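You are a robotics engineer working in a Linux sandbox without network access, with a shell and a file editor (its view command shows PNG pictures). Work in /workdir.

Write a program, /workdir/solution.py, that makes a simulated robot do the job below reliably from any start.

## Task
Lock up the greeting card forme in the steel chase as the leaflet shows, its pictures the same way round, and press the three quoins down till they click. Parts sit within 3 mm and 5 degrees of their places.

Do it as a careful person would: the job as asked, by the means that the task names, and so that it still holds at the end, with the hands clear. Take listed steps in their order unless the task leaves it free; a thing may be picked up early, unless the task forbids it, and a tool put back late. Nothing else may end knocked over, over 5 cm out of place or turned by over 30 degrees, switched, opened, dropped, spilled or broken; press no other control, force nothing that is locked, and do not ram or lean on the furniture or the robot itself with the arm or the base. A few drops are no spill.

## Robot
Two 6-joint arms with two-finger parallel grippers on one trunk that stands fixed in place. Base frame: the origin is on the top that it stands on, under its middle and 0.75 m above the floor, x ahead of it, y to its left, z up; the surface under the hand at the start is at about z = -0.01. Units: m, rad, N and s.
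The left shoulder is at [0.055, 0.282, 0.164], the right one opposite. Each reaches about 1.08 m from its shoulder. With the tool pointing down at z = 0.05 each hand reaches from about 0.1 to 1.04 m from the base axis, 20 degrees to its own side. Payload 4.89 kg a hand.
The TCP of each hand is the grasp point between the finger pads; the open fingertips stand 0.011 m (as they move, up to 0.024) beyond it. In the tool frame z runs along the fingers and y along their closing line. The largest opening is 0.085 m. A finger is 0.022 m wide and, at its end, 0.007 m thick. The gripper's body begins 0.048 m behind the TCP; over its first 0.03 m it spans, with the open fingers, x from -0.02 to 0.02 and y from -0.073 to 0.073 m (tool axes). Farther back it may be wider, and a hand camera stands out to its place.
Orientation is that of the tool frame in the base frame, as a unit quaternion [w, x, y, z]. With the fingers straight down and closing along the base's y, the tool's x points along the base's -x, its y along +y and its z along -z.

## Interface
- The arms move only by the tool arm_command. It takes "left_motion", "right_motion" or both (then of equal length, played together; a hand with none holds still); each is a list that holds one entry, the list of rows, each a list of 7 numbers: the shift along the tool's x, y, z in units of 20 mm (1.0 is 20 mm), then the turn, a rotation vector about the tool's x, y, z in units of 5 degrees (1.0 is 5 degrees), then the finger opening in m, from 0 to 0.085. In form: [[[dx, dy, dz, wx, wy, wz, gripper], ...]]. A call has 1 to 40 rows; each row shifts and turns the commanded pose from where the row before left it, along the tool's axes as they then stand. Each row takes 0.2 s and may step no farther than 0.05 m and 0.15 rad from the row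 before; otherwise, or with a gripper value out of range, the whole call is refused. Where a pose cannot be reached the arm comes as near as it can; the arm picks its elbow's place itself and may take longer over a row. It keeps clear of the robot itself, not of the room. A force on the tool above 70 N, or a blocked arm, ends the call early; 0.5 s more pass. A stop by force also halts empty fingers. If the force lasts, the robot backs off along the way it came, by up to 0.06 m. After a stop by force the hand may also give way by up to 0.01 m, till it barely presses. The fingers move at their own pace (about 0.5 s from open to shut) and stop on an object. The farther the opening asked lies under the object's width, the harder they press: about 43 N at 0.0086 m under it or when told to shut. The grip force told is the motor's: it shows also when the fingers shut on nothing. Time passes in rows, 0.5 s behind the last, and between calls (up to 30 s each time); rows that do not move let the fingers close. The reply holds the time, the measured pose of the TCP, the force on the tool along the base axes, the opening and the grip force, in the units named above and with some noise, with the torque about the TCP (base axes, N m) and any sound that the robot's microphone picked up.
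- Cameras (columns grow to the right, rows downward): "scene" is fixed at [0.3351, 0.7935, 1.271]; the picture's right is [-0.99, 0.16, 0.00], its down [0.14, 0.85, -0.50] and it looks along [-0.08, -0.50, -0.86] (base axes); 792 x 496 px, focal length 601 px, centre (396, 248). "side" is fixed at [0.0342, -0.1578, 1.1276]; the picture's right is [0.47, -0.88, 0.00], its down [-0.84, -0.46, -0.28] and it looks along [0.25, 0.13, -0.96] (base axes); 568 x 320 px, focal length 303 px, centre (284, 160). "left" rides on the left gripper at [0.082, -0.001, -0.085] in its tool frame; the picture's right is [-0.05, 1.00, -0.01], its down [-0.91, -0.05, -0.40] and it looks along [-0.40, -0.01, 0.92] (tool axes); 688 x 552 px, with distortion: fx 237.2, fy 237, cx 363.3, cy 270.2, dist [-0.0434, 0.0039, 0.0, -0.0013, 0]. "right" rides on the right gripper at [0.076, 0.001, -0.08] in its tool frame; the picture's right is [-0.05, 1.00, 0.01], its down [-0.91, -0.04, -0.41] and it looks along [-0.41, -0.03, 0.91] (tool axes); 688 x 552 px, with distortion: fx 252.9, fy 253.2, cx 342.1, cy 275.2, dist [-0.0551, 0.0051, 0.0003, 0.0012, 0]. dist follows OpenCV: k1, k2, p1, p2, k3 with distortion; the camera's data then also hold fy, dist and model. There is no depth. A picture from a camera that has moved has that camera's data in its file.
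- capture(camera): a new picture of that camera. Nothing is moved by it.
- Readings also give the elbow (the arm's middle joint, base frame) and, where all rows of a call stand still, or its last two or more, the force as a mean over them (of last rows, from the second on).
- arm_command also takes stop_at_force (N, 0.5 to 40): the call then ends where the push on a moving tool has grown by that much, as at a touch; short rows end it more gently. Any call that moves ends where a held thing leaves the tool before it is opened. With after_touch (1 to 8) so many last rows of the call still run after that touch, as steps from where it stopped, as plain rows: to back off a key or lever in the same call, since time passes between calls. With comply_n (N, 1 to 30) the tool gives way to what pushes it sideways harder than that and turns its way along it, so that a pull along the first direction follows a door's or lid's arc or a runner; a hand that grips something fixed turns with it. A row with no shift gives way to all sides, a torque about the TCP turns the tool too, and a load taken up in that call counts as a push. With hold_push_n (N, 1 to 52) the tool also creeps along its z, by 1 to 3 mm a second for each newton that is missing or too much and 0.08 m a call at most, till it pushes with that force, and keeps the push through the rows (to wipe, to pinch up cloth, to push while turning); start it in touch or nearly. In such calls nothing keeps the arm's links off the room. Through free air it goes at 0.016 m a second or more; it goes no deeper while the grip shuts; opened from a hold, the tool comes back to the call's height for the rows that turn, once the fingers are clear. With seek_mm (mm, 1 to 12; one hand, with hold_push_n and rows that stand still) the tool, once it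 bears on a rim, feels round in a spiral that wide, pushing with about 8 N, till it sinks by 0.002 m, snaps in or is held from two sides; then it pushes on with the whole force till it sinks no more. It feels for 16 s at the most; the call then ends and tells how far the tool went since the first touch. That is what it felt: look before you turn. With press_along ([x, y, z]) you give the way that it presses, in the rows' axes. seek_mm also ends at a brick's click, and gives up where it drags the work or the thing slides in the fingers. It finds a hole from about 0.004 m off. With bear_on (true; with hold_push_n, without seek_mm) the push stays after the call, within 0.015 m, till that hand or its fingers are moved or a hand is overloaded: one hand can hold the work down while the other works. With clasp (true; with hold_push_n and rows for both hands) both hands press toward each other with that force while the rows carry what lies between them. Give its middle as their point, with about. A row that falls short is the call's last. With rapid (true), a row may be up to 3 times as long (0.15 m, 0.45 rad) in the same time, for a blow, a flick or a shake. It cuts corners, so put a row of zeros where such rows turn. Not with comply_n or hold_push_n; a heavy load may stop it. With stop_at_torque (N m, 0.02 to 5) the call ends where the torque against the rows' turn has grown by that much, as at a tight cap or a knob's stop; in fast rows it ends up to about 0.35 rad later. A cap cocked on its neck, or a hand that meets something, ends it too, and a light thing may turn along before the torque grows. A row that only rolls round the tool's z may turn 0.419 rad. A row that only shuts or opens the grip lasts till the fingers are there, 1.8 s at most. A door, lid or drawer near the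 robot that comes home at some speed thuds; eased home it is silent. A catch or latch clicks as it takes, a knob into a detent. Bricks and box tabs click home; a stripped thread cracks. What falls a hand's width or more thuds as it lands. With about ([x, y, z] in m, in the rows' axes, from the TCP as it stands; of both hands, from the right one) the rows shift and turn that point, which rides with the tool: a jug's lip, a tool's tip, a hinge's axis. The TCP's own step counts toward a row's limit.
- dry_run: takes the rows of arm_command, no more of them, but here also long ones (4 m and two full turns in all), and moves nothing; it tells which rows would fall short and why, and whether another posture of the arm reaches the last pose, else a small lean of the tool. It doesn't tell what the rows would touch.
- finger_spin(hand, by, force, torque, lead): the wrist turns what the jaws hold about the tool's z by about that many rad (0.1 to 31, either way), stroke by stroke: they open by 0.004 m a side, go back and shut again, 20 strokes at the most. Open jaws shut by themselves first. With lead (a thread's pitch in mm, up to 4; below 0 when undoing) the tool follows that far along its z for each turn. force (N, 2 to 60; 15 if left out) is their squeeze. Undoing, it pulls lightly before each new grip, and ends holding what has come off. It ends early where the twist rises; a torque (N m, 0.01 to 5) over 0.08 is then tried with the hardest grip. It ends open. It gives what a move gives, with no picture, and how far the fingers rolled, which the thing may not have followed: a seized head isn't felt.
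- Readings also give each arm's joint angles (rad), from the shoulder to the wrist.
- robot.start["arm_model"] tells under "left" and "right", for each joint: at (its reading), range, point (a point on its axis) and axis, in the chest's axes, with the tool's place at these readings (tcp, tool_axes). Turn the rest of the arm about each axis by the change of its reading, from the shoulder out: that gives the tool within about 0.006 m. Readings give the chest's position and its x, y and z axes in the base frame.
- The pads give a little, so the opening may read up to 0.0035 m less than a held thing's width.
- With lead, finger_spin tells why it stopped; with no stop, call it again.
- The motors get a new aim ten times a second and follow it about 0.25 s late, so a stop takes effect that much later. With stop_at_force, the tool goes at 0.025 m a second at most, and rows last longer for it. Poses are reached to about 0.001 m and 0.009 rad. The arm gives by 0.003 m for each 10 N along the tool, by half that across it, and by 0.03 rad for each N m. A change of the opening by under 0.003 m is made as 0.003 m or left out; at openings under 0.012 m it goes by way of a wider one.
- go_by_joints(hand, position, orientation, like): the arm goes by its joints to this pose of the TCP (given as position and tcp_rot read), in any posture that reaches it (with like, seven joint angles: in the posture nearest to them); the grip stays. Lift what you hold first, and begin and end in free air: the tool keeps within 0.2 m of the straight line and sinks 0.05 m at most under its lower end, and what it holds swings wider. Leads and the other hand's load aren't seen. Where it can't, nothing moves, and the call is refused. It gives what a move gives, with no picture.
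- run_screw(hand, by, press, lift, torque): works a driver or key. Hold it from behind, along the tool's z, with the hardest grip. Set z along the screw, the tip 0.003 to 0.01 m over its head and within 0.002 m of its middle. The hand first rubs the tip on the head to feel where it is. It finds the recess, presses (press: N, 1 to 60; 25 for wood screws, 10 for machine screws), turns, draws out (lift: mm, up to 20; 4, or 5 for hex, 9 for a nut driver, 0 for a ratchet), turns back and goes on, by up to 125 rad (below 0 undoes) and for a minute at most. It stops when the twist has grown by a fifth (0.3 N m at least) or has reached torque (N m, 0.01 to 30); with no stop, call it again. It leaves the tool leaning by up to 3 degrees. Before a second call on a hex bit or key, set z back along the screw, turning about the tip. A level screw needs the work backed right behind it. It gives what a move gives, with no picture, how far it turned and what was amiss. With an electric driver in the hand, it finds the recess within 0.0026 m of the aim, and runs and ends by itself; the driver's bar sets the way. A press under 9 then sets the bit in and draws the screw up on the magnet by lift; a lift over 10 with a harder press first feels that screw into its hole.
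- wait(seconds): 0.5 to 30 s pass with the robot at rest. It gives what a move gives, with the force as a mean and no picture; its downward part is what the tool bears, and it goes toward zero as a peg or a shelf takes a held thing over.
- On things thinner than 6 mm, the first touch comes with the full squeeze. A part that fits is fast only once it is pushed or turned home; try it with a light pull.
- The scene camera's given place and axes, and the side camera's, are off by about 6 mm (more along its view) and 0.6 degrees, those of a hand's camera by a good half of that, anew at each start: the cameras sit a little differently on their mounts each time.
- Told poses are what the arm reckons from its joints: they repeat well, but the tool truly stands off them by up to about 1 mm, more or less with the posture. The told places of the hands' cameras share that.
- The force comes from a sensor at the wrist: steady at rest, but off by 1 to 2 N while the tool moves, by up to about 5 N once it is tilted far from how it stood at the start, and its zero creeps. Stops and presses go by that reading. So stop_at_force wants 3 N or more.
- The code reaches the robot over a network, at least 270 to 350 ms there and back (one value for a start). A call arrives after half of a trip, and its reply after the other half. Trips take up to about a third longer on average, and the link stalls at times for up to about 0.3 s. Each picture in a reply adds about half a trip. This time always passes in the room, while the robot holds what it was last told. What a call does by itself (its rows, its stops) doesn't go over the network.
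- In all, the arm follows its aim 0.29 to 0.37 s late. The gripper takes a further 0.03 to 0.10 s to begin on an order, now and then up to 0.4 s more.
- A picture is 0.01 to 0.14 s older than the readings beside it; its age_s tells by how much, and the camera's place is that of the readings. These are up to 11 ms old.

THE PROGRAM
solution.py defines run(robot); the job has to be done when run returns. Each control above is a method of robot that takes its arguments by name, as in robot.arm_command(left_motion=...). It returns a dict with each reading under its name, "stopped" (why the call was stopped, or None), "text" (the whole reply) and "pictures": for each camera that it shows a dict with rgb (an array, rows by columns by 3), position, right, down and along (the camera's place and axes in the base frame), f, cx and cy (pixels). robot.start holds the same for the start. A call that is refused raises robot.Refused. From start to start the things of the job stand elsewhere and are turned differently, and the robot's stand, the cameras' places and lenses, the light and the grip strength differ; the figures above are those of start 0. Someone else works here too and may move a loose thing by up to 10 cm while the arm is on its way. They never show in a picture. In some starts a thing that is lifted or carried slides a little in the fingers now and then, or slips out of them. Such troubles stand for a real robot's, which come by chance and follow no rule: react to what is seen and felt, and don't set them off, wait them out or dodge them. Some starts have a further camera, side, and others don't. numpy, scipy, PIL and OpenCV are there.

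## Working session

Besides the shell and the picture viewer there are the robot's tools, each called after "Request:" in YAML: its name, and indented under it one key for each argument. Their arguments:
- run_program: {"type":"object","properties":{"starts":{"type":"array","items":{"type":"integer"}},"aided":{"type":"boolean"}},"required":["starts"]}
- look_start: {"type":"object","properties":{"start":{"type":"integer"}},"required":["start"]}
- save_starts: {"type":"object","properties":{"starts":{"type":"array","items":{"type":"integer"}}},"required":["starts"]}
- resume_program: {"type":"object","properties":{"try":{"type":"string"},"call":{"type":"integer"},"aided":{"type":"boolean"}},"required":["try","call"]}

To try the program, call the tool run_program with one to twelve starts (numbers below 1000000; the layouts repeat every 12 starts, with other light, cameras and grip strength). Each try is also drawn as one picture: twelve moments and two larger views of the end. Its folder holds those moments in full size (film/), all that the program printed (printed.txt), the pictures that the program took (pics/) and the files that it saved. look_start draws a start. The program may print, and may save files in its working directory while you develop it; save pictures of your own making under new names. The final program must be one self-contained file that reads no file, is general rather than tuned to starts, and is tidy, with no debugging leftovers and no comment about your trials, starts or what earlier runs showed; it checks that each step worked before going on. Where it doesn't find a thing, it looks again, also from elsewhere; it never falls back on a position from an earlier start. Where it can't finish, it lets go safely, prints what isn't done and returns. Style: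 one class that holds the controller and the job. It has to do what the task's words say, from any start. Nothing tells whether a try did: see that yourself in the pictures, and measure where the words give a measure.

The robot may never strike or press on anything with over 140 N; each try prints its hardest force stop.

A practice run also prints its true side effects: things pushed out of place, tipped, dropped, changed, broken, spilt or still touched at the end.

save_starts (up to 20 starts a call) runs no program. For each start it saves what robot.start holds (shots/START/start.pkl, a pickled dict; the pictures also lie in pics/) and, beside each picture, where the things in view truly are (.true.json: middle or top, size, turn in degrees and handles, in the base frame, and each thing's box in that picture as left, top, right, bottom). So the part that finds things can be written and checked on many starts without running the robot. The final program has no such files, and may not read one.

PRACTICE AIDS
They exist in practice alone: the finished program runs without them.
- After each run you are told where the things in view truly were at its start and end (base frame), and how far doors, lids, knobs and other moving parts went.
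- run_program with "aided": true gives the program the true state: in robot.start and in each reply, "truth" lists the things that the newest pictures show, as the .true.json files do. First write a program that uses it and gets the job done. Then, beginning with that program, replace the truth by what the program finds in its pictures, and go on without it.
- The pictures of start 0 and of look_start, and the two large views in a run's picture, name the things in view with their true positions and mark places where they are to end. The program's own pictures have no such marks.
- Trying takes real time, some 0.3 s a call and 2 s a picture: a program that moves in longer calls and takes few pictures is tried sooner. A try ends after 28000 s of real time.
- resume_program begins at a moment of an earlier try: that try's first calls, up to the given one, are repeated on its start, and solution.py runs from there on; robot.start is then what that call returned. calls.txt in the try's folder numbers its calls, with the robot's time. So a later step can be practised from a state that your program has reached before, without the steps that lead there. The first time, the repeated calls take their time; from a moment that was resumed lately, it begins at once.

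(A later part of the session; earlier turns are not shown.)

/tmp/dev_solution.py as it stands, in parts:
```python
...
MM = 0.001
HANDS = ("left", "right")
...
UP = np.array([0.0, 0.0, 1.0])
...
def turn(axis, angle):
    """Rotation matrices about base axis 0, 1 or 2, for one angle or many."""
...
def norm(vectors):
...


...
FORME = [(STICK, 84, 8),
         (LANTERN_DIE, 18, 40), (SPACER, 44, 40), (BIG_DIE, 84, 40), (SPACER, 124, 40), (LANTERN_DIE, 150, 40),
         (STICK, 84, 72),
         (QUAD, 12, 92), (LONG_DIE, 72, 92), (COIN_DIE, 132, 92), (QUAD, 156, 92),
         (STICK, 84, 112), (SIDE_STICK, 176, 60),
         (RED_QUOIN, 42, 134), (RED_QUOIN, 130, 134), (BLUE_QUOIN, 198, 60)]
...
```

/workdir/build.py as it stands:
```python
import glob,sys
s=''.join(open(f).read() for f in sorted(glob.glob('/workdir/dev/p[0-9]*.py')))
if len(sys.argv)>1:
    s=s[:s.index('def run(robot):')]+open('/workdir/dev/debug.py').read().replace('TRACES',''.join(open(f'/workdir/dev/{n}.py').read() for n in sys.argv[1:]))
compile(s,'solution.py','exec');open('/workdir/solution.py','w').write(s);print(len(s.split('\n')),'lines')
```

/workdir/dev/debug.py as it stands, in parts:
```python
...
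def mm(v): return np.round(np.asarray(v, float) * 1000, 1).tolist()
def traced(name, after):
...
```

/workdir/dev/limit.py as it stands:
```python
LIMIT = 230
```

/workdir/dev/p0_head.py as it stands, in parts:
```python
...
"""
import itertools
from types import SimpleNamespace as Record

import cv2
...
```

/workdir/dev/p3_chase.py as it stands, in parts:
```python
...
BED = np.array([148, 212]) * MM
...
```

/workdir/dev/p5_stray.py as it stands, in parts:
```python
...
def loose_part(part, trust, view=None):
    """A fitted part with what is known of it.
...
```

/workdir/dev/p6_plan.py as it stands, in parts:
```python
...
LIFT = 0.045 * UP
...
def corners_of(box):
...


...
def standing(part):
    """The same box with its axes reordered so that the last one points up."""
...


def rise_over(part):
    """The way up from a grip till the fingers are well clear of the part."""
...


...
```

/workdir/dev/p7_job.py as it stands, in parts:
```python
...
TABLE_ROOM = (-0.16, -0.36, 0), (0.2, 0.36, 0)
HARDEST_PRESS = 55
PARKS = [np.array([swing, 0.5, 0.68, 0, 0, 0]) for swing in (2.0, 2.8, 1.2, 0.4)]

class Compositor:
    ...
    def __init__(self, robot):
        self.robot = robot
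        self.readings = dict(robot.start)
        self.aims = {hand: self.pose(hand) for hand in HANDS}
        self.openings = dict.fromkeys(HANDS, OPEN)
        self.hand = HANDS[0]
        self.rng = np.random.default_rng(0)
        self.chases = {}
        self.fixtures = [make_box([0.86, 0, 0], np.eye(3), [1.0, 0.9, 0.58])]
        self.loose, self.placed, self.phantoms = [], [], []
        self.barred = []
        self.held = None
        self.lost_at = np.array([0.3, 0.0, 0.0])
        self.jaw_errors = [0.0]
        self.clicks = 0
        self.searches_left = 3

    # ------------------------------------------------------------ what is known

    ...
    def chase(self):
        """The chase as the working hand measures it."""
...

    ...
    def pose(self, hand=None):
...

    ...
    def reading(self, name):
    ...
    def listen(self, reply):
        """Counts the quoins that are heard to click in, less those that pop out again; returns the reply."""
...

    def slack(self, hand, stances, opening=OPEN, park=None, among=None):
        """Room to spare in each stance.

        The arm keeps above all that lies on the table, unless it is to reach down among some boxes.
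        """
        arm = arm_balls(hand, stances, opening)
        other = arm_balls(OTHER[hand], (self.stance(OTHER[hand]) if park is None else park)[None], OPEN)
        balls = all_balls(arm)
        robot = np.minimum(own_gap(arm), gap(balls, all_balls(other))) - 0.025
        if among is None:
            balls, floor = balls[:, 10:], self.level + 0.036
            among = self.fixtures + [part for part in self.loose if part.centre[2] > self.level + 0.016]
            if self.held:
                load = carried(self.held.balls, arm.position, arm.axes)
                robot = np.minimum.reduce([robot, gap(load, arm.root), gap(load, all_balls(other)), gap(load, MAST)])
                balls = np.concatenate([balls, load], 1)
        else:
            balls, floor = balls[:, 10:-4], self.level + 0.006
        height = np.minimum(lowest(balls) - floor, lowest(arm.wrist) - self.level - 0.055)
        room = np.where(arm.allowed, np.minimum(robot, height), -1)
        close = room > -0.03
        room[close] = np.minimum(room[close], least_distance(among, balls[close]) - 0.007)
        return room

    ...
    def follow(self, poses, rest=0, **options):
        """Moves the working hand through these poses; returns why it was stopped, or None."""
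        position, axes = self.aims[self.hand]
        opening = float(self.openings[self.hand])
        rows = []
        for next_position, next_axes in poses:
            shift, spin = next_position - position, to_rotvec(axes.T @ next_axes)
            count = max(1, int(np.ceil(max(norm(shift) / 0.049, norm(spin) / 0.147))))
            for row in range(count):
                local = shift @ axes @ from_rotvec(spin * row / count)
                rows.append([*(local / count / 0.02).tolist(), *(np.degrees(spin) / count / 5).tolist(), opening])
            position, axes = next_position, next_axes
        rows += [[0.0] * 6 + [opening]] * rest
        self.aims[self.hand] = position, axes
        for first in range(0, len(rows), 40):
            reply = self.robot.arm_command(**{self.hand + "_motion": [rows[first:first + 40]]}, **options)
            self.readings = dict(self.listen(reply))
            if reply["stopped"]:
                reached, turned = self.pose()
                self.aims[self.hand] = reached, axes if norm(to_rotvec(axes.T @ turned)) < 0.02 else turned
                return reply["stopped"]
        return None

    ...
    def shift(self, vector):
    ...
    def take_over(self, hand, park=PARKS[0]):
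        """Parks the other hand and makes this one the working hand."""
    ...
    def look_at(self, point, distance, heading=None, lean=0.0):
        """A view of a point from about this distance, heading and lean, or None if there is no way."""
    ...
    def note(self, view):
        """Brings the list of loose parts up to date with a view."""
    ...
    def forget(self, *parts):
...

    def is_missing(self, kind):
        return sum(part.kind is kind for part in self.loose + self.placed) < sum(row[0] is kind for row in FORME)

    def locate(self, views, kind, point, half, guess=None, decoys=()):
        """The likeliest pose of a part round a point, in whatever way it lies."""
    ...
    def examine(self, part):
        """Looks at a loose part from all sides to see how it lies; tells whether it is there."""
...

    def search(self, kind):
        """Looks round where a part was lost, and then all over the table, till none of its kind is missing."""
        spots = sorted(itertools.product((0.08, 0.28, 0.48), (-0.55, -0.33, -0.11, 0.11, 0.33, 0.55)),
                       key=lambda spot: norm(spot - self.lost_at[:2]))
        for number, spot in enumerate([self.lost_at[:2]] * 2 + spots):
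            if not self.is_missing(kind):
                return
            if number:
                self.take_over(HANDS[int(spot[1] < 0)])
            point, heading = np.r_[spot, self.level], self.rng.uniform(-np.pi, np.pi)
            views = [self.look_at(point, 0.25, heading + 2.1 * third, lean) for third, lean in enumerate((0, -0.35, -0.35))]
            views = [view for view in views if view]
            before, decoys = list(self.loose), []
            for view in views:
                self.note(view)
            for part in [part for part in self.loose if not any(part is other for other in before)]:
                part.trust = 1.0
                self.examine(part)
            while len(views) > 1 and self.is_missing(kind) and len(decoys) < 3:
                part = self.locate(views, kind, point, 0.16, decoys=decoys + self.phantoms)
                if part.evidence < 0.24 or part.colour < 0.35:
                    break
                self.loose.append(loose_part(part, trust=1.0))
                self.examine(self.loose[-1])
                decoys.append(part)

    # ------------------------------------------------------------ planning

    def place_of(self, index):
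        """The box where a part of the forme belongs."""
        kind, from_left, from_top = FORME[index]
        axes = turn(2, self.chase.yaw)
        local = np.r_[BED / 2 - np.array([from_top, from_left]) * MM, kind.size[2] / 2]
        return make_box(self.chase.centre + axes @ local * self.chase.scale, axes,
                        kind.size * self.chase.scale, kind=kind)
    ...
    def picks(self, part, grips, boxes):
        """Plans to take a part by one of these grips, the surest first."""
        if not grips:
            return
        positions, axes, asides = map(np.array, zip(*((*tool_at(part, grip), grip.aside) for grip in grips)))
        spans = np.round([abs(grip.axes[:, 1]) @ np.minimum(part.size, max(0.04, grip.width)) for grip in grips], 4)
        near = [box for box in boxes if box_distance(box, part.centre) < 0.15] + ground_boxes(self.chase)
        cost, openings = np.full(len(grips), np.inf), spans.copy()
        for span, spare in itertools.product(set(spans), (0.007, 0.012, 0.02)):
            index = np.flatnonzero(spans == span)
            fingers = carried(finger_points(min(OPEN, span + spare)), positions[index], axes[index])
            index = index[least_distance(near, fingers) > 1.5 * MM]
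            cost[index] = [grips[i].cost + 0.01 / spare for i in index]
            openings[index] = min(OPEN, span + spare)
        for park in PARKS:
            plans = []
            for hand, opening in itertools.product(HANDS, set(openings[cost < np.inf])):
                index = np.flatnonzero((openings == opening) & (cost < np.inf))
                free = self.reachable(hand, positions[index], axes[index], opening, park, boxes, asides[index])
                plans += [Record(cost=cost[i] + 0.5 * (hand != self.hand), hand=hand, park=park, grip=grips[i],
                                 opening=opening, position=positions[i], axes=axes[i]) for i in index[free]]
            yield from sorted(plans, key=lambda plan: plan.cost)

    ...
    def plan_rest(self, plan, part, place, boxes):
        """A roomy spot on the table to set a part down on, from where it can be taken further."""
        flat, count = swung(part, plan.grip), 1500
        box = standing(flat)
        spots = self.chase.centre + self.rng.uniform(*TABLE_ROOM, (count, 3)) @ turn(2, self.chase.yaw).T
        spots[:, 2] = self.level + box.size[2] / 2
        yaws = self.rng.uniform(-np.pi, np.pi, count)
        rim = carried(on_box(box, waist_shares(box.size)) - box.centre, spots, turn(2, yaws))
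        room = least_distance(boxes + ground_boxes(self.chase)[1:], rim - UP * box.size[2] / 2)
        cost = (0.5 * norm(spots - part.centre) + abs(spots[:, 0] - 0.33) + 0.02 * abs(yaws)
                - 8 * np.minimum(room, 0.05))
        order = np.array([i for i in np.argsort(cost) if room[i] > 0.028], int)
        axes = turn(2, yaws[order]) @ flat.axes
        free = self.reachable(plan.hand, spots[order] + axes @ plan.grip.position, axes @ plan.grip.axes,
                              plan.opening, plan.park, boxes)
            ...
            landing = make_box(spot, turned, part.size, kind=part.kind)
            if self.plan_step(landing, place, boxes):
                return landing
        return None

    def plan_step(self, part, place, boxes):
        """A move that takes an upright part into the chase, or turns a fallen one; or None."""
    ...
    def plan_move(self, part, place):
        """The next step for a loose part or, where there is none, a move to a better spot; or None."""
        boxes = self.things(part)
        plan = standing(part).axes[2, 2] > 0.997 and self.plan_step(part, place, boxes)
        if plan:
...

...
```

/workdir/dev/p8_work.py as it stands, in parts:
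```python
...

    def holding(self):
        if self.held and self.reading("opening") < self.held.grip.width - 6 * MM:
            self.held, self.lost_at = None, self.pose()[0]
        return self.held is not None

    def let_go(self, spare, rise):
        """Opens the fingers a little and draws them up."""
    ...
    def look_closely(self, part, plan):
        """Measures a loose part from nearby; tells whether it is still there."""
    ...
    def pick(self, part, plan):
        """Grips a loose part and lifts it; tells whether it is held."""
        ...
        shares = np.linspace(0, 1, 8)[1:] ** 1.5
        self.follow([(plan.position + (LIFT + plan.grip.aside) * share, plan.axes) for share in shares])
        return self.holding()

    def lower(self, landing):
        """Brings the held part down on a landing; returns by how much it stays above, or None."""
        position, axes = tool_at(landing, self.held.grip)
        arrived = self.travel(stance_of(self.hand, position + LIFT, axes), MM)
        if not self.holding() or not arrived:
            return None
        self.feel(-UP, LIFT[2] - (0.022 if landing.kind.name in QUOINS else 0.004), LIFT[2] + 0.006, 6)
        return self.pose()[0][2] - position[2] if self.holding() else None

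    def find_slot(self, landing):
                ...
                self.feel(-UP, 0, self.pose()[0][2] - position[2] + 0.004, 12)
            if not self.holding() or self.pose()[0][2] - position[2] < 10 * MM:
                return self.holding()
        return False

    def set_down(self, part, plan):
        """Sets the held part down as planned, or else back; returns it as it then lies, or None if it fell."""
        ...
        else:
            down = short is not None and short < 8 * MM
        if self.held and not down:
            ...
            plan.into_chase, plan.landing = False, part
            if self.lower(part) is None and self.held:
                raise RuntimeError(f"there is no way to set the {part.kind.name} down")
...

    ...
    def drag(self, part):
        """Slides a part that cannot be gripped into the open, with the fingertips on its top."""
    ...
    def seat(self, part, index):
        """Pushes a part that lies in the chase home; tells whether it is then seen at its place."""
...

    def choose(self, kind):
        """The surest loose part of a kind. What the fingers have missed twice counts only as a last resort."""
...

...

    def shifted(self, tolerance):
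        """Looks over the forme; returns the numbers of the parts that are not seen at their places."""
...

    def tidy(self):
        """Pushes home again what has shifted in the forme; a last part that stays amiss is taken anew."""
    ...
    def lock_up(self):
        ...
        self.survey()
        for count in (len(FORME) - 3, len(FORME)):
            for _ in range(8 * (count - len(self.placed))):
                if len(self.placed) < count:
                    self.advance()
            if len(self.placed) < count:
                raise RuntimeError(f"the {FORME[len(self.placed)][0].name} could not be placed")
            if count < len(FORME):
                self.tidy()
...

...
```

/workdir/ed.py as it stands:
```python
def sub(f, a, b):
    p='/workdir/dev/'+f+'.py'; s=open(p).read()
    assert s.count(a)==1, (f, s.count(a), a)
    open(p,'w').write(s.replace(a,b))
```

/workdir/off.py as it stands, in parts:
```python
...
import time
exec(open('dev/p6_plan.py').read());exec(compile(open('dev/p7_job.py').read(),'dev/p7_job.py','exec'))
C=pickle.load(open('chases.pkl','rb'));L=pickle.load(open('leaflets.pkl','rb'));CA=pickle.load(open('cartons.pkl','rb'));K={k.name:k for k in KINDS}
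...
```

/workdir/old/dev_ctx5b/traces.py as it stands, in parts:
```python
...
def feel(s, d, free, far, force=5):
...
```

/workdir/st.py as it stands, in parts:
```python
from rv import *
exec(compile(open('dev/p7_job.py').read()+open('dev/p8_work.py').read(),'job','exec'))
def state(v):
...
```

View /workdir/pics/a.png

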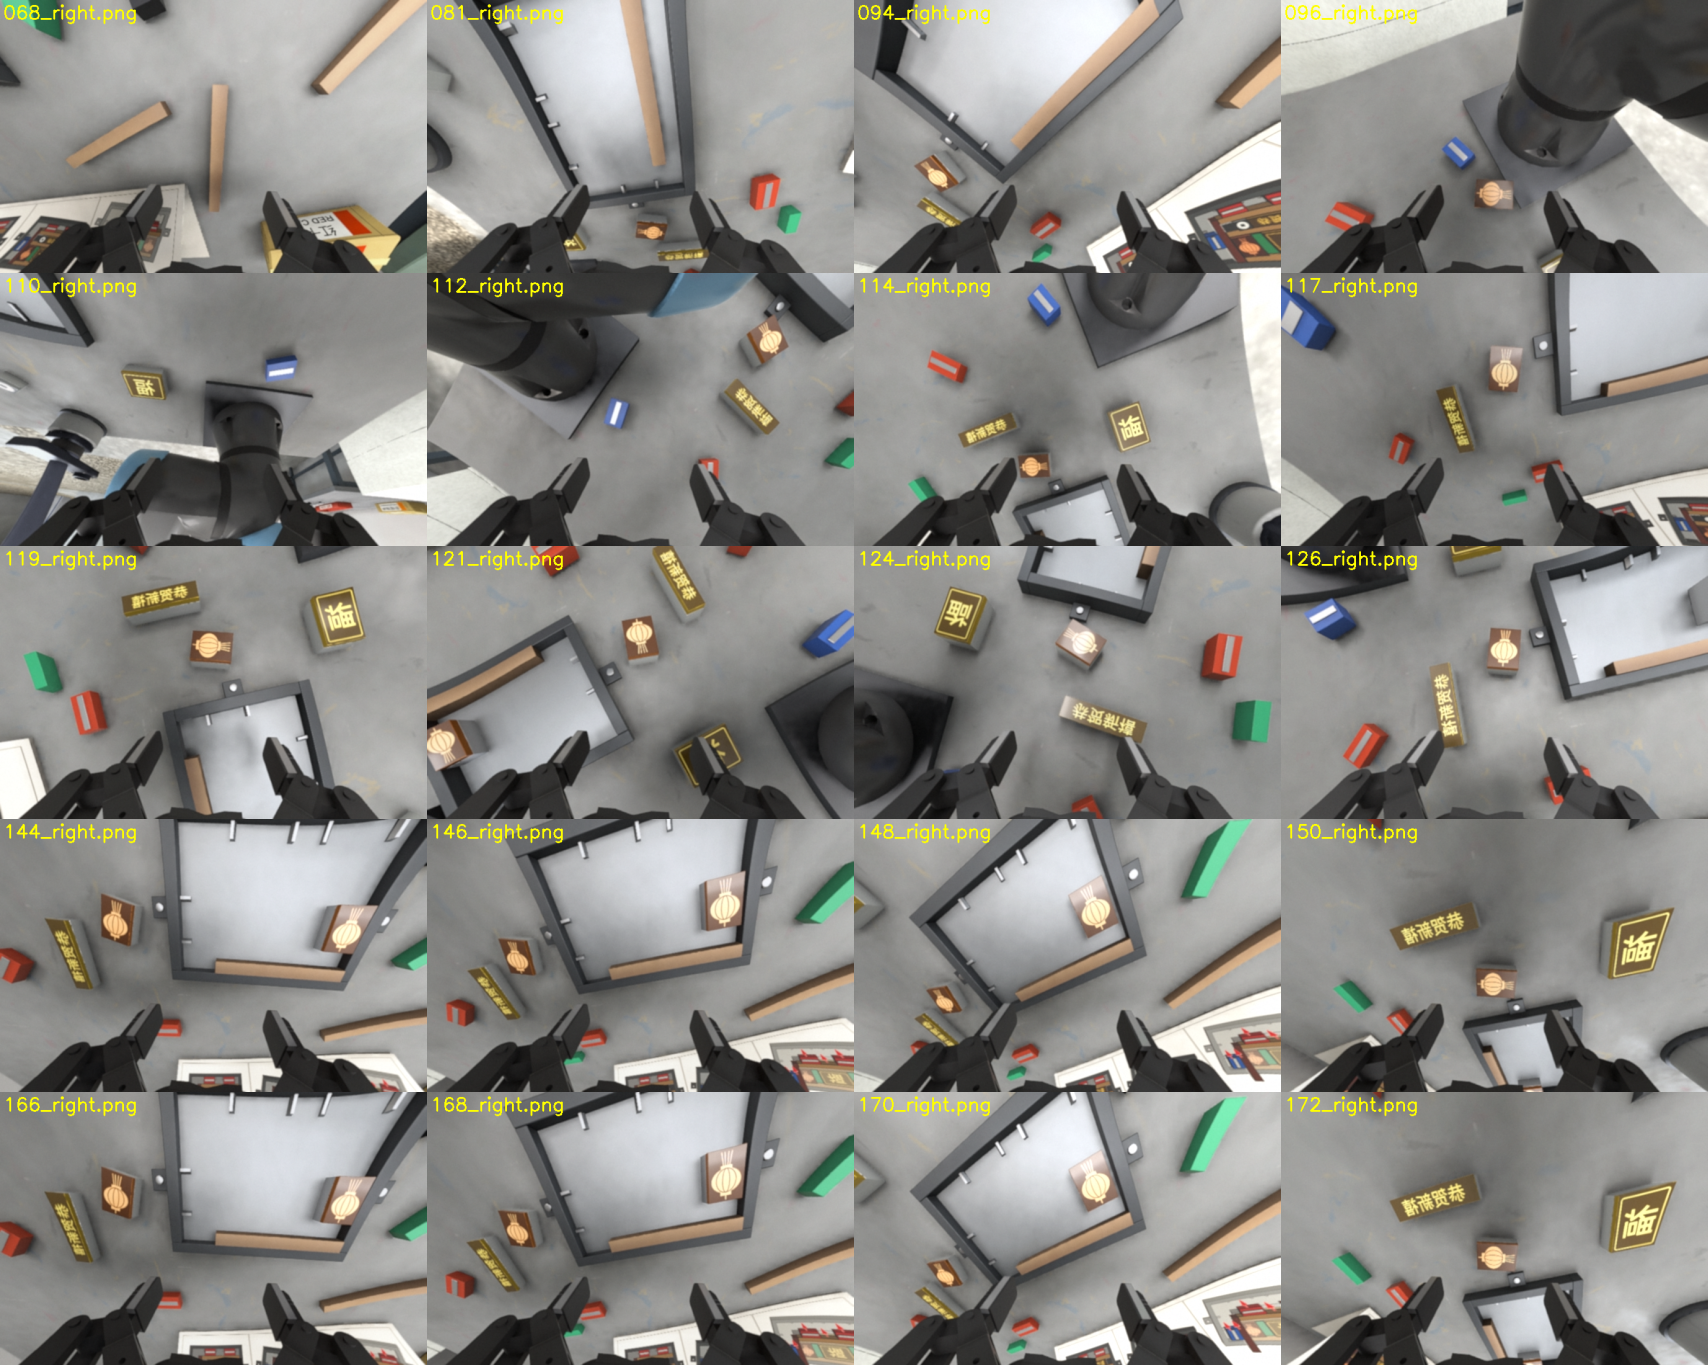

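```bash
cd /workdir && cat dev/peek.py; cat > solution.py <<'E'
def run(robot):
    s = robot.start
    print(s.get('stopped'), s.get('right_position'), s.get('right_opening'), s.get('right_contact_force'), s.get('heard'))
    print([l for l in s['text'].split('\n') if not l.startswith(('left','right','chest'))])
E
```

```text
def work(s):
    for h in HANDS: print(h, s.stance(h).round(3), mm(s.pose(h)[0]), s.readings[h + '_joint angles'], s.readings[h + '_elbow'])
    p = s.robot.capture(camera='scene')['pictures']['scene']; cv2.imwrite('peek.png', p['rgb'][..., ::-1])
Compositor.work = work
```

Request:
resume_program:
  try: "026_start201"
  call: 81

```text
start 201: the program ran to its end; ended at 236 s after 0 calls; force stops 0; side effects: fo lantern0 is still touched; picture: runs/028_start201/film.png
truly, at the start (base frame, m): long wooden stick middle [0.479, 0.3, 0.0], turned -4.0 degrees; copper lantern die middle [0.183, -0.356, 0.003], turned -121.0 degrees; green spacer middle [0.53, -0.253, 0.001], turned -173.0 degrees; big brass die middle [0.151, -0.223, 0.003], turned -91.0 degrees; green spacer middle [0.325, 0.154, 0.001], turned -123.0 degrees; copper lantern die middle [0.307, -0.221, 0.003], turned -109.0 degrees; long wooden stick middle [0.337, 0.458, 0.0], turned 142.0 degrees; black quad middle [0.325, 0.244, 0.001], turned -167.0 degrees; long brass die middle [0.354, -0.3, 0.003], turned 177.0 degrees; small coin die middle [0.12, 0.043, 0.003], turned 28.0 degrees; black quad middle [0.235, 0.101, 0.001], turned 124.0 degrees; long wooden stick middle [0.446, 0.169, 0.0], turned -68.0 degrees; dark side stick middle [0.196, 0.297, 0.0], turned 155.0 degrees; red spring quoin middle [0.376, -0.418, 0.001], turned 132.0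 degrees; red spring quoin middle [0.478, -0.185, 0.001], turned 94.0 degrees; blue spring quoin middle [0.201, -0.432, 0.001], turned -161.0 degrees
truly, at the end (base frame, m): long wooden stick middle [0.359, -0.02, 0.005], turned -91.0 degrees; copper lantern die middle [0.304, 0.042, 0.044], turned -91.0 degrees; green spacer middle [0.53, -0.253, 0.001], turned -173.0 degrees; big brass die middle [0.151, -0.223, 0.003], turned -91.0 degrees; green spacer middle [0.325, 0.154, 0.001], turned -123.0 degrees; copper lantern die middle [0.307, -0.221, 0.003], turned -109.0 degrees; long wooden stick middle [0.337, 0.458, 0.0], turned 142.0 degrees; black quad middle [0.325, 0.244, 0.001], turned -167.0 degrees; long brass die middle [0.354, -0.3, 0.003], turned 177.0 degrees; small coin die middle [0.12, 0.043, 0.003], turned 28.0 degrees; black quad middle [0.235, 0.101, 0.001], turned 124.0 degrees; long wooden stick middle [0.446, 0.169, 0.0], turned -68.0 degrees; dark side stick middle [0.196, 0.297, 0.0], turned 155.0 degrees; red spring quoin middle [0.376, -0.418, 0.001], turned 132.0 degrees; red spring quoin middle [0.478, -0.185, 0.001], turned 94.0 degrees; blue spring quoin middle [0.201, -0.432, 0.001], turned -161.0 degrees
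None [0.3036, 0.057, 0.0684] 0.0474 [0.5, 0.4, -1.8] None
['clock: 235.8']
```

Request:
resume_program:
  try: "026_start201"
  call: 83

```text
start 201: the program ran to its end; ended at 241 s after 0 calls; force stops 0; side effects: fo lantern0 is still touched; picture: runs/029_start201/film.png
truly, at the start (base frame, m): long wooden stick middle [0.479, 0.3, 0.0], turned -4.0 degrees; copper lantern die middle [0.183, -0.356, 0.003], turned -121.0 degrees; green spacer middle [0.53, -0.253, 0.001], turned -173.0 degrees; big brass die middle [0.151, -0.223, 0.003], turned -91.0 degrees; green spacer middle [0.325, 0.154, 0.001], turned -123.0 degrees; copper lantern die middle [0.307, -0.221, 0.003], turned -109.0 degrees; long wooden stick middle [0.337, 0.458, 0.0], turned 142.0 degrees; black quad middle [0.325, 0.244, 0.001], turned -167.0 degrees; long brass die middle [0.354, -0.3, 0.003], turned 177.0 degrees; small coin die middle [0.12, 0.043, 0.003], turned 28.0 degrees; black quad middle [0.235, 0.101, 0.001], turned 124.0 degrees; long wooden stick middle [0.446, 0.169, 0.0], turned -68.0 degrees; dark side stick middle [0.196, 0.297, 0.0], turned 155.0 degrees; red spring quoin middle [0.376, -0.418, 0.001], turned 132.0 degrees; red spring quoin middle [0.478, -0.185, 0.001], turned 94.0 degrees; blue spring quoin middle [0.201, -0.432, 0.001], turned -161.0 degrees
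truly, at the end (base frame, m): long wooden stick middle [0.359, -0.02, 0.005], turned -91.0 degrees; copper lantern die middle [0.306, 0.041, 0.008], turned -91.0 degrees; green spacer middle [0.53, -0.253, 0.001], turned -173.0 degrees; big brass die middle [0.151, -0.223, 0.003], turned -91.0 degrees; green spacer middle [0.325, 0.154, 0.001], turned -123.0 degrees; copper lantern die middle [0.307, -0.221, 0.003], turned -109.0 degrees; long wooden stick middle [0.337, 0.458, 0.0], turned 142.0 degrees; black quad middle [0.325, 0.244, 0.001], turned -167.0 degrees; long brass die middle [0.354, -0.3, 0.003], turned 177.0 degrees; small coin die middle [0.12, 0.043, 0.003], turned 28.0 degrees; black quad middle [0.235, 0.101, 0.001], turned 124.0 degrees; long wooden stick middle [0.446, 0.169, 0.0], turned -68.0 degrees; dark side stick middle [0.196, 0.297, 0.0], turned 155.0 degrees; red spring quoin middle [0.376, -0.418, 0.001], turned 132.0 degrees; red spring quoin middle [0.478, -0.185, 0.001], turned 94.0 degrees; blue spring quoin middle [0.201, -0.432, 0.001], turned -161.0 degrees
stopped in row 12 (right hand): the force on the tool changed by as much as was asked; the commanded pose now lies on the row's line, as far along as the tool got [0.3058, 0.0558, 0.0323] 0.0474 [1.0, 0.7, 0.5] None
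['clock: 240.4', "stopped in row 12 (right hand): the force on the tool changed by as much as was asked; the commanded pose now lies on the row's line, as far along as the tool got"]
```

```bash
cd /workdir && grep -n "RIM_HEIGHT" dev/p3_chase.py | head -2; cat > e1.py <<'E'
from ed import sub
sub('p0_head', "import itertools\n", "import itertools\nimport time\n")
sub('p7_job', "        self.searches_left = 3\n", "        self.searches_left = 3\n        self.deadline = np.inf\n")
sub('p7_job', """            self.readings = dict(self.listen(reply))
            if reply["stopped"]:""", """            self.readings = dict(self.listen(reply))
            if self.held and self.reading("opening") < self.held.grip.width - 6 * MM:
                self.held, self.lost_at = None, self.pose()[0]
            if reply["stopped"]:""")
sub('p8_work', """    def holding(self):
        if self.held and self.reading("opening") < self.held.grip.width - 6 * MM:
            self.held, self.lost_at = None, self.pose()[0]
        return self.held is not None

""", "")
sub('p8_work', """plan.axes) for share in shares])
        return self.holding()""", """plan.axes) for share in shares])
        return bool(self.held)""")
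sub('p8_work', "if not self.holding() or not arrived:", "if not self.held or not arrived:")
sub('p8_work', "position[2] if self.holding() else None", "position[2] if self.held else None")
sub('p8_work', """            if not self.holding() or self.pose()[0][2] - position[2] < 10 * MM:
                return self.holding()""", """            if not self.held or self.pose()[0][2] - position[2] < 10 * MM:
                return bool(self.held)""")
sub('p8_work', "short is not None and short < 8 * MM", "short is not None and short < 12 * MM")
sub('p8_work', "            if self.lower(part) is None and self.held:", "            if self.held and self.lower(part) is None and self.held:")
sub('p7_job', """    def is_missing(self, kind):
        return sum(part.kind is kind for part in self.loose + self.placed) < sum(row[0] is kind for row in FORME)
""", """    def count(self, kind):
        return sum(part.kind is kind for part in self.loose + self.placed)
""")
s = open('dev/p7_job.py').read()
old = s[s.index("    def search(self, kind):"):s.index("    # ------------------------------------------------------------ planning")]
sub('p7_job', old, '''    def look_round(self, spot, kind, wanted):
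        """Looks for parts round a spot, and for fallen ones of a kind till so many of that kind are known."""
        point, heading = np.r_[spot[:2], self.level], self.rng.uniform(-np.pi, np.pi)
        views = [self.look_at(point, 0.25, heading + 2.1 * third, lean) for third, lean in enumerate((0, -0.35, -0.35))]
        views = [view for view in views if view]
        before, decoys = list(self.loose), []
        for view in views:
            self.note(view)
        for part in [part for part in self.loose if not any(part is other for other in before)]:
            part.trust = 1.0
            self.examine(part)
        while len(views) > 1 and self.count(kind) < wanted and len(decoys) < 3:
            part = self.locate(views, kind, point, 0.16, decoys=decoys + self.phantoms)
            if part.evidence < 0.24 or part.colour < 0.35:
                break
            self.loose.append(loose_part(part, trust=1.0))
            self.examine(self.loose[-1])
            decoys.append(part)

    def search(self, kind):
        """Looks round where a part was lost, and then all over the table, till none of its kind is missing."""
        wanted = sum(row[0] is kind for row in FORME)
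        spots = sorted(itertools.product((0.08, 0.28, 0.48), (-0.55, -0.33, -0.11, 0.11, 0.33, 0.55)),
                       key=lambda spot: norm(spot - self.lost_at[:2]))
        for number, spot in enumerate([self.lost_at] * 2 + spots):
            if self.count(kind) >= wanted:
                return
            if number:
                self.take_over(HANDS[int(spot[1] < 0)])
            self.look_round(spot, kind, wanted)

''')
sub('p7_job', """        if not grips:
            return
        positions, axes, asides""", """        if time.process_time() > self.deadline:
            raise RuntimeError(f"no way was found to move the {part.kind.name}")
        if not grips:
            return
        positions, axes, asides""")
sub('p7_job', '''"""A roomy spot on the table to set a part down on, from where it can be taken further."""''',
    '''"""A roomy spot on the table to set a part down on, from where it can be taken on to its place."""''')
sub('p7_job', "            if self.plan_step(landing, place, boxes):", "            if not place or self.plan_step(landing, place, boxes):")
sub('p7_job', '''"""The next step for a loose part or, where there is none, a move to a better spot; or None."""''',
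    '''"""The next step toward a place or, where there is no such step or place, a move to a better spot; or None."""''')
sub('p7_job', "plan = standing(part).axes[2, 2] > 0.997 and", "plan = place and standing(part).axes[2, 2] > 0.997 and")
sub('p7_job', '''    def slack(self, hand''', '''    def strays(self):
        """The loose parts that reach into the chase."""
        axes = turn(2, self.chase.yaw)[:, :2]
        return [part for part in self.loose
                if (abs((corners_of(part) - self.chase.centre) @ axes) < BED * self.chase.scale / 2).all(1).any()]

    def slack(self, hand''')
s = open('dev/p8_work.py').read()
old = s[s.index("    def choose(self, kind):"):s.index("    def shifted(self")]
sub('p8_work', old, '''    def choose(self, index):
        """The loose part to move next and the place that it is bound for, or None if it is only in the way.

        What the fingers have missed twice counts only as a last resort.
        """
        kind = FORME[index][0]
        self.phantoms += [part for part in self.loose if part.misses > 1]
        self.forget(*self.phantoms)
        while self.searches_left:
            self.search(kind)
            strays = sorted(self.strays(), key=lambda part: part.kind is kind)
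            if strays and (strays[0].kind is not kind or len(strays) > 1):
                return strays[0], None
            parts = strays or [part for part in self.loose if part.kind is kind]
            if parts:
                return max(parts, key=lambda part: part.trust), self.place_of(index)
            self.phantoms = []
            self.searches_left -= 1
        raise RuntimeError(f"no {kind.name} was found within reach")

    def advance(self):
        """Brings the next part of the forme one move nearer to its place."""
        index = len(self.placed)
        self.deadline = time.process_time() + PATIENCE
        part, place = self.choose(index)
        plan = self.plan_move(part, place)
        if plan:
            self.take_over(plan.hand, plan.park)
        if not (self.look_closely(part, plan) if plan else part.examined or self.examine(part)):
            self.lost_at = part.centre
            return
        plan = self.plan_move(part, place)
        if not plan:
            self.drag(part)
            return
        self.take_over(plan.hand, plan.park)
        clicks, into_chase, known = self.clicks, plan.into_chase, self.count(part.kind)
        if not self.pick(part, plan) or not self.set_down(part, plan):
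            if self.count(part.kind) < known:
                self.look_round(self.lost_at, part.kind, known)
            return
        part.clicked = self.clicks > clicks
        if plan.into_chase and (self.seat(part, index) or part.clicked):
            self.placed.append(part)
            self.barred = []
            return
        part.fallen |= plan.into_chase
        part.trust = 1.0
        self.loose.append(part)
        if into_chase:
            self.tidy()
        if into_chase and not plan.into_chase:
            self.look_round(place.centre, part.kind, self.count(part.kind) + 1)

''')
sub('p8_work', """        self.deadline = time.process_time() + PATIENCE
        part, place = self.choose(index)
""", """        part, place = self.choose(index)
        self.deadline = time.process_time() + LONGEST_THOUGHT
""")
sub('p7_job', "HARDEST_PRESS = 55\n", "HARDEST_PRESS = 55  # N\nLONGEST_THOUGHT = 300  # s for one move\nMOST_MOVES = 15  # for one part\n")
sub('p8_work', """        for count in (len(FORME) - 3, len(FORME)):
            for _ in range(8 * (count - len(self.placed))):
                if len(self.placed) < count:
                    self.advance()
            if len(self.placed) < count:
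                raise RuntimeError(f"the {FORME[len(self.placed)][0].name} could not be placed")
""", """        moves = [0] * len(FORME)
        for count in (len(FORME) - 3, len(FORME)):
            while len(self.placed) < count:
                if moves[len(self.placed)] == MOST_MOVES:
                    raise RuntimeError(f"the {FORME[len(self.placed)][0].name} could not be placed")
                moves[len(self.placed)] += 1
                self.advance()
""")
E
python e1.py && grep -n "holding\|is_missing" dev/p*.py; python build.py traces && python -m pyflakes solution.py 2>&1 | head; grep -n "self.held" dev/p7_job.py dev/p8_work.py; cat dev/p5_stray.py
```

```text
6:RIM_WIDTH, RIM_HEIGHT, BED_THICKNESS = 14 * MM, 14.8 * MM, 5 * MM
32:            centre = grid.reshape(-1, 3)[score.argmax()] - RIM_HEIGHT * UP
2086 lines
python3.13: No module named pyflakes
dev/p7_job.py:25:        self.held = None
dev/p7_job.py:87:            if self.held:
dev/p7_job.py:88:                load = carried(self.held.balls, arm.position, arm.axes)
dev/p7_job.py:118:            if self.held and self.reading("opening") < self.held.grip.width - 6 * MM:
dev/p7_job.py:119:                self.held, self.lost_at = None, self.pose()[0]
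dev/p7_job.py:143:        opening = self.held.grip.width if self.held else max(self.openings[hand], self.reading("opening"))
dev/p7_job.py:153:                rows = max(norm(np.diff(positions, axis=0)).max() / (0.03 if self.held else 0.047),
dev/p8_work.py:8:        self.held = Record(part=part, grip=grip, balls=np.c_[centres, np.full(len(centres), radius)])
dev/p8_work.py:13:        self.held = None
dev/p8_work.py:69:        return bool(self.held)
dev/p8_work.py:73:        position, axes = tool_at(landing, self.held.grip)
dev/p8_work.py:75:        if not self.held or not arrived:
dev/p8_work.py:78:        return self.pose()[0][2] - position[2] if self.held else None
dev/p8_work.py:82:        position, axes = tool_at(landing, self.held.grip)
dev/p8_work.py:92:            if not self.held or self.pose()[0][2] - position[2] < 10 * MM:
dev/p8_work.py:93:                return bool(self.held)
dev/p8_work.py:103:        if self.held and not down:
dev/p8_work.py:106:            if self.held and self.lower(part) is None and self.held:
dev/p8_work.py:108:        if not self.held:
dev/p8_work.py:311:        if self.held:
dev/p8_work.py:313:            self.let_go(8 * MM, rise_over(self.held.part))
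# ---------------------------------------------------------------- finding fallen parts
# A fallen part may lie on any face or lean on anything, so many poses are tried against
# the edges and colours that several views show.

SIGNS = np.array(list(itertools.product((-1, 1), repeat=3)))
EDGES = np.array([(a, b) for a in range(8) for b in range(a) if abs(SIGNS[a] - SIGNS[b]).sum() == 2])
QUARTER_TURNS = Rotation.create_group("O").as_matrix().round()
BLURS = (3.5, 2.2, 1.4, 0.9, 0.6)


def edge_shares(size):
    """Shares of points on a box's twelve edges, a few millimetres apart, and the edge of each."""
    counts = np.maximum(4, (abs(SIGNS[EDGES[:, 0]] - SIGNS[EDGES[:, 1]]) @ size / 0.012).astype(int))
    shares = [np.linspace(*SIGNS[edge] / 2, 2 * count + 1)[1::2] for edge, count in zip(EDGES, counts)]
    return np.vstack(shares), np.repeat(np.arange(12), counts)


def faces_shown(eye, centres, axes, size):
    """For each edge of one box or many: how many of its two faces look toward the eye."""
    local = np.einsum("...i,...ij->...j", eye - centres, axes) / size
    return (local[..., None, :] * SIGNS[EDGES].sum(1) > 1).sum(-1)


def cells(sheet, points):
    """Where points appear in a sheet."""
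    sight = points - sheet.eye
    return ((sheet.eye - sheet.origin + sight * ((sheet.origin[2] - sheet.eye[2]) / sight[..., 2:])) / MM)[..., 1::-1]


def make_sheet(view, grid, kind, known):
    """A view laid flat on the table: the slant of its edges, a kind's colour and what is in sight.

    Its front tells at what height each line of sight meets something known.
    """
    sheet = Record(eye=np.float32(view.position), origin=np.float32(grid[0, 0]))
    sheet.front = np.float32(sheet.eye[2] + (sheet.origin - sheet.eye)[2] * free_share(known, sheet.eye, grid[::2, ::2]))
    image, seen = plan_picture(view, grid)
    light = cv2.GaussianBlur(np.log(image / view.white + 0.2), None, 0.6)
    down, right = np.gradient(light, axis=(0, 1))
    power = (right ** 2 + down ** 2).sum(-1)
    slant = np.dstack([(down ** 2 - right ** 2).sum(-1), -2 * (right * down).sum(-1)])
    slant /= cv2.dilate(power, np.ones((5, 5)))[..., None] + 0.003
    lines, covered = np.ones((2,) + seen.shape, np.float32)
    for box in known + PLATES:
        corners = np.int32(cells(sheet, corners_of(box)) * 16)
        shown = faces_shown(view.position, box.centre, box.axes, box.size) > 0
        cv2.polylines(lines, corners[EDGES[shown]], False, 0.4, 3, shift=4)
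        cv2.fillConvexPoly(covered, cv2.convexHull(corners), 0.7, shift=4)
    hsv = colours(view, grid)[0]
    like = np.maximum(likeness(kind, hsv) * (kind is not COIN_DIE), likeness(DIE_BODY, hsv) * (kind.name in DIES))
    maps = np.float32(np.dstack([slant * lines[..., None], like * covered, seen]) * seen[..., None])
    sheet.maps = [cv2.GaussianBlur(maps, None, blur) * np.float32([np.hypot(1, blur / 0.8)] * 2 + [1, 1]) for blur in BLURS]
    marks = 2 - hsv[..., 1] if kind.name in QUOINS else hsv[..., 2]
    sheet.marks = np.dstack([cv2.GaussianBlur(marks, None, 1.5), np.float32(seen)])
    return sheet


def rate_poses(sheets, stage, centres, axes, size):
    """How well a box in each of these poses explains the edges, and how well the colour."""
    shares, edge = edge_shares(size)
    blend = np.float32((0.5 + shares[:, None] * SIGNS).prod(-1))
    inner = np.float32((0.5 + (shares[::3] * (1 - 0.005 / size))[:, None] * SIGNS).prod(-1))
    corners = np.float32(carried(SIGNS * size / 2, centres, axes))
    corners[..., 2] += covered_depth(corners)

    def look(maps, weights):
        spots = weights @ flat
        shown = corners[..., 2] @ weights.T > sample(sheet.front, spots / 2, cv2.INTER_NEAREST) - 0.004
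        return sample(maps, spots) * shown[..., None]

    sums = 0
    for sheet in sheets:
        flat = cells(sheet, corners)
        x, y = np.moveaxis(flat[:, EDGES[:, 0]] - flat[:, EDGES[:, 1]], -1, 0)
        weight = np.float32([0, 1, 0.5])[faces_shown(sheet.eye, centres, axes, size)] * np.minimum(1, np.hypot(x, y) / 12)
        found = np.add.reduceat(look(sheet.maps[stage], blend), np.unique(edge, return_index=True)[1], 1)
        along = (found[..., 0] * (x * x - y * y) + found[..., 1] * 2 * x * y) / (x * x + y * y + 1e-6)
        inside = look(sheet.maps[-1], inner).sum(1)
        sums = sums + np.array([(weight * along).sum(1), (weight * (found[..., 3] + 0.1 * np.bincount(edge))).sum(1),
                                inside[:, 2], inside[:, 3] + 0.1 * len(inner)])
    return sums[0] / sums[1], sums[2] / sums[3]


def rate_faces(sheets, kind, centres, axes, size, step):
    """How well the sheets show a kind's picture on the top of a box in each of these poses."""
    if kind.face is None:
        return np.full(len(axes), 0.5)
    spots = kind.spots[1::step, 1::step].reshape(-1, 3) * size
    broad = np.exp(-0.5 * (norm(spots - spots[:, None]) / 0.007) ** 2)
    sharpen = np.float32(np.eye(len(spots)) - broad / broad.sum(0))
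    wanted = cv2.GaussianBlur(kind.face, None, 1.8)[1::step, 1::step].ravel() @ sharpen
    points = np.float32(carried(spots, centres, axes))
    matches, weights = 0.35 * 0.05, 0.05
    for sheet in sheets:
        marks, seen = np.moveaxis(sample(sheet.marks, cells(sheet, points)), -1, 0).copy()
        eye = sheet.eye - centres
        facing = (((eye * axes[..., 2]).sum(1) - size[2] / 2) / norm(eye) - 0.15).clip(0) * (seen.mean(1) > 0.9)
        detail = marks @ sharpen
        matches += facing * (detail @ wanted) / (norm(wanted) * np.hypot(norm(detail), 0.015 * norm(marks) + 1e-9))
        weights += facing
    return matches / weights


def tilted(axes, least=0.004):
    """Which of these orientations lean by more than an angle."""
    return abs(axes[..., 2, :]).max(-1) < np.cos(least)


def flattened(axes):
    """These orientations tipped onto their nearest faces."""
    rows, up = np.arange(len(axes)), abs(axes[:, 2]).argmax(1)
    lean = np.cross(axes[rows, :, up] * np.sign(axes[rows, 2, up])[:, None], UP)
    return from_rotvec(lean / np.sinc(np.arcsin(norm(lean)) / np.pi)[:, None]) @ axes


def draw_poses(sheets, grid, size, guess, rng, count=40000):
    """Random poses of a box: near a guess, or else wherever the sheets show something."""
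    busy = np.mean([norm(sheet.maps[-1][..., :2]) * (0.3 + sheet.maps[1][..., 2]) for sheet in sheets], 0)
    chance = np.float64(cv2.GaussianBlur(busy, None, 0.4 * np.median(size) / MM)) ** 2 + 1e-9
    if guess:
        chance *= norm((grid - guess.centre)[..., :2]) < 0.015 + 0.1 * size.max()
    centres = grid.reshape(-1, 3)[rng.choice(chance.size, count, p=chance.ravel() / chance.sum())]
    steady = (abs(QUARTER_TURNS[:, 2]) @ size) ** -1.5
    axes = turn(2, rng.uniform(0, 2 * np.pi, count)) @ rng.choice(QUARTER_TURNS, count, p=steady / steady.sum())
    if guess:
        centres[::10], axes[::10] = guess.centre + rng.normal(size=(count // 10, 3)) * 2 * MM, guess.axes
    tilts = rng.normal(size=(count, 3)) * (rng.uniform(size=(count, 1)) < 0.5) * 0.014 / np.sqrt(size @ size - size ** 2)
    return centres, axes @ from_rotvec(tilts)


def fit_poses(sheets, kind, size, grid, known, guess, rng):
    """The poses of a part over a grid that explain the sheets best, each resting on what is known."""
    origin, heights = grid[0, 0], np.zeros(grid.shape[:2], np.float32)
    for box in sorted(map(standing, known), key=lambda box: on_box(box, UP / 2)[2]):
        top = on_box(box, np.c_[CORNERS, np.full(4, 0.5)]) - origin
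        cv2.fillConvexPoly(heights, np.int32(top[:, 1::-1] / MM * 16), top[:, 2].min(), shift=4)
    heights = cv2.erode(heights, np.ones((5, 5)))
    frame = np.vstack([edge_shares(size)[0], SIGNS / 2]) * size

    def headroom(centres, axes):
        points = carried(frame, centres, axes) - origin
        return points[..., 2] - sample(heights, points[..., 1::-1] / MM, cv2.INTER_NEAREST)

    def oddness(centres, axes):
        """What speaks against a pose: a tilt, and one side hanging free above what would bear it."""
        above, sides = headroom(centres, axes), axes[:, :2] @ frame.T
        overhang = np.where(np.hstack([sides, -sides]) > 0, above[:, None], 1).min(2).max(1) - above.min(1)
        return 0.06 * tilted(axes) + 15 * (overhang - 0.003).clip(0, 0.012)

    def rested(centres, axes, play):
        above = headroom(centres, axes).min(1)
        return centres + UP * (np.clip(above, np.where(tilted(axes), -0.8, -0.2) * play, play) - above)[:, None]

    def rate(stage, centres, axes):
        edges, colour = rate_poses(sheets, stage, centres, axes, size)
        face = rate_faces(sheets, kind, centres, axes, size, 3).clip(0.35) if stage else 0
        return edges + (colour + face) / 2 - oddness(centres, axes)

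    centres, axes = draw_poses(sheets, grid, size, guess, rng)
    centres = rested(centres, axes, 0)
    scores = np.concatenate([rate(0, *batch) for batch in zip(np.split(centres, 10), np.split(axes, 10))])
    for stage, (kept, tries, apart) in enumerate(((500, 8, 8), (200, 12, 10), (100, 16, 15), (50, 20, 25), (30, 24, 40))):
        order = np.argsort(-scores)
        niches = np.c_[centres[:, :2] / (apart * MM), abs(axes[:, 2]) / 0.2].round()[order]
        best = order[np.sort(np.unique(niches, axis=0, return_index=True)[1])[:kept]]
        centres, axes = centres[best], axes[best]
        for spread in BLURS[stage] * np.array([1.3, 1.0, 0.7, 0.5, 0.3]) * MM:
            centres, axes = centres.repeat(tries, 0), axes.repeat(tries, 0)
            steps = rng.normal(size=(len(centres), 6)) * spread * (rng.uniform(size=(len(centres), 6)) < 0.5)
            steps[::tries] = 0
            centres = centres + np.einsum("nij,nj->ni", axes, steps[:, :3] * np.sqrt(size / 0.02))
            axes = axes @ from_rotvec(steps[:, 3:] * 2 / np.sqrt(size @ size - size ** 2))
            axes[1::2] = flattened(axes[1::2])
            axes[2::tries] = axes[::tries] @ rng.choice(like_turns(size), len(axes) // tries)
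            centres = rested(centres, axes, stage * MM)
            scores = rate(stage, centres, axes)
            best = scores.reshape(-1, tries).argmax(1) + np.arange(0, len(scores), tries)
            centres, axes, scores = centres[best], axes[best], scores[best]
    centres, axes = (poses[np.argsort(-scores)[:12]] for poses in (centres, axes))
    ratings = zip(*rate_poses(sheets, -1, centres, axes, size), oddness(centres, axes))
    return [make_box(centre, turned, size, kind=kind, edges=edges, colour=colour, oddness=odd)
            for centre, turned, (edges, colour, odd) in zip(centres, axes, ratings)]


def rate_plate(views, part):
    """How much more the views show a die's colour on the upper rim of its walls than below it."""
    contrasts, wall = [[0.0]], waist_shares(part.size)
    for view in views:
        eye = (view.position - part.centre) @ part.axes
        shown = (np.trunc(2 * wall) @ eye > 0.25 * norm(eye)) & (abs(wall).sum(1) < 1)
        plate, body = likeness(part.kind, colours(view, on_box(part, np.array([wall + 0.41 * UP, wall - 0.2 * UP])))[0])
        contrasts.append((plate - body)[shown])
    return np.concatenate(contrasts).mean()


def like_turns(size):
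    """The turns after which a box has the same outline, or very nearly."""
    return QUARTER_TURNS[abs(size @ abs(QUARTER_TURNS) - size).max(1) < 1.5 * MM]


def rolled_away(part, point):
    """Axes of an unmarked part, such that its top has tipped away from where it fell."""
    backward = abs(part.axes[2, 2]) < 0.7 and part.axes[:2, 2] @ (part.centre - point)[:2] < 0
    return part.axes * [1, -1, -1] if backward else part.axes


def loose_part(part, trust, view=None):
    """A fitted part with what is known of it.

    Fallen: it may not stand upright on the table. Examined: untouched since it was seen from all sides.
    Gauged: the jaws have told which face is up. Misses: how often the fingers have not found it there.
    """
    return Record(**vars(part), trust=trust, view=view, range=norm(view.position - part.centre) if view else np.inf,
                  fallen=False, examined=False, gauged=False, clicked=False, misses=0)


def recognise(views, kind, size, grid, known, guess, rng):
    """The likeliest pose of a part, however it lies, with the evidence for it."""
    sheets = [make_sheet(view, grid, kind, known) for view in views]
    parts = []
    for box in fit_poses(sheets, kind, size, grid, known, guess, rng):
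        leans_on_air = tilted(box.axes, 0.14) and least_distance(known, on_box(box, edge_shares(size)[0])) > 0.006
        turned = box.axes @ like_turns(size)
        for axes, face in zip(turned, rate_faces(sheets, kind, box.centre[None], turned, size, 2)):
            part = Record(**{**vars(box), "axes": axes})
            part.face = face if kind.ways > 1 else (face + rate_plate(views, part)) / 2
            part.evidence = part.edges + max(0.0, face - 0.7) - 0.12 * leans_on_air
            part.score = part.edges + (part.colour + part.face) / 2 - part.oddness + 0.005 * axes[2, 2]
            parts.append(part)
    return max(parts, key=lambda part: part.score)
```

```bash
cd /workdir && cat > e1.py <<'E'
from ed import sub
sub('p8_work', "            if self.held and self.lower(part) is None and self.held:", "            if self.lower(part) is None and self.held:")
sub('p8_work', '''stays above, or None."""
        position, axes''', '''stays above, or None."""
        if not self.held:
            return None
        position, axes''')
sub('p8_work', """        if not self.held:
            return None
        self.let_go(""", """        if not self.held:
            self.shift(LIFT)
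            return None
        self.let_go(""")
sub('p8_work', """        if self.held:
            self.feel(-UP, self.pose()[0][2] - self.level - 0.05, self.pose()[0][2] - self.level, 6)
            self.let_go(8 * MM, rise_over(self.held.part))""", """        if self.held:
            height, rise = self.pose()[0][2] - self.level, rise_over(self.held.part)
            self.feel(-UP, height - 0.05, height, 6)
            self.let_go(8 * MM, rise)""")
E
python e1.py; cat >> dev/traces.py <<'E'
traced('choose', lambda s, r, i: '' if not s.strays() else 'STRAY %s %s of %d' % (r[0].kind.name, bool(r[1]), len(s.strays())))
traced('look_round', lambda s, r, spot, kind, wanted: 'ROUND %s %s %d/%d' % (mm(spot[:2]), kind.name, s.count(kind), wanted))
E
echo "LIMIT = 260" > dev/limit.py; python build.py traces limit
```

```text
2093 lines
```

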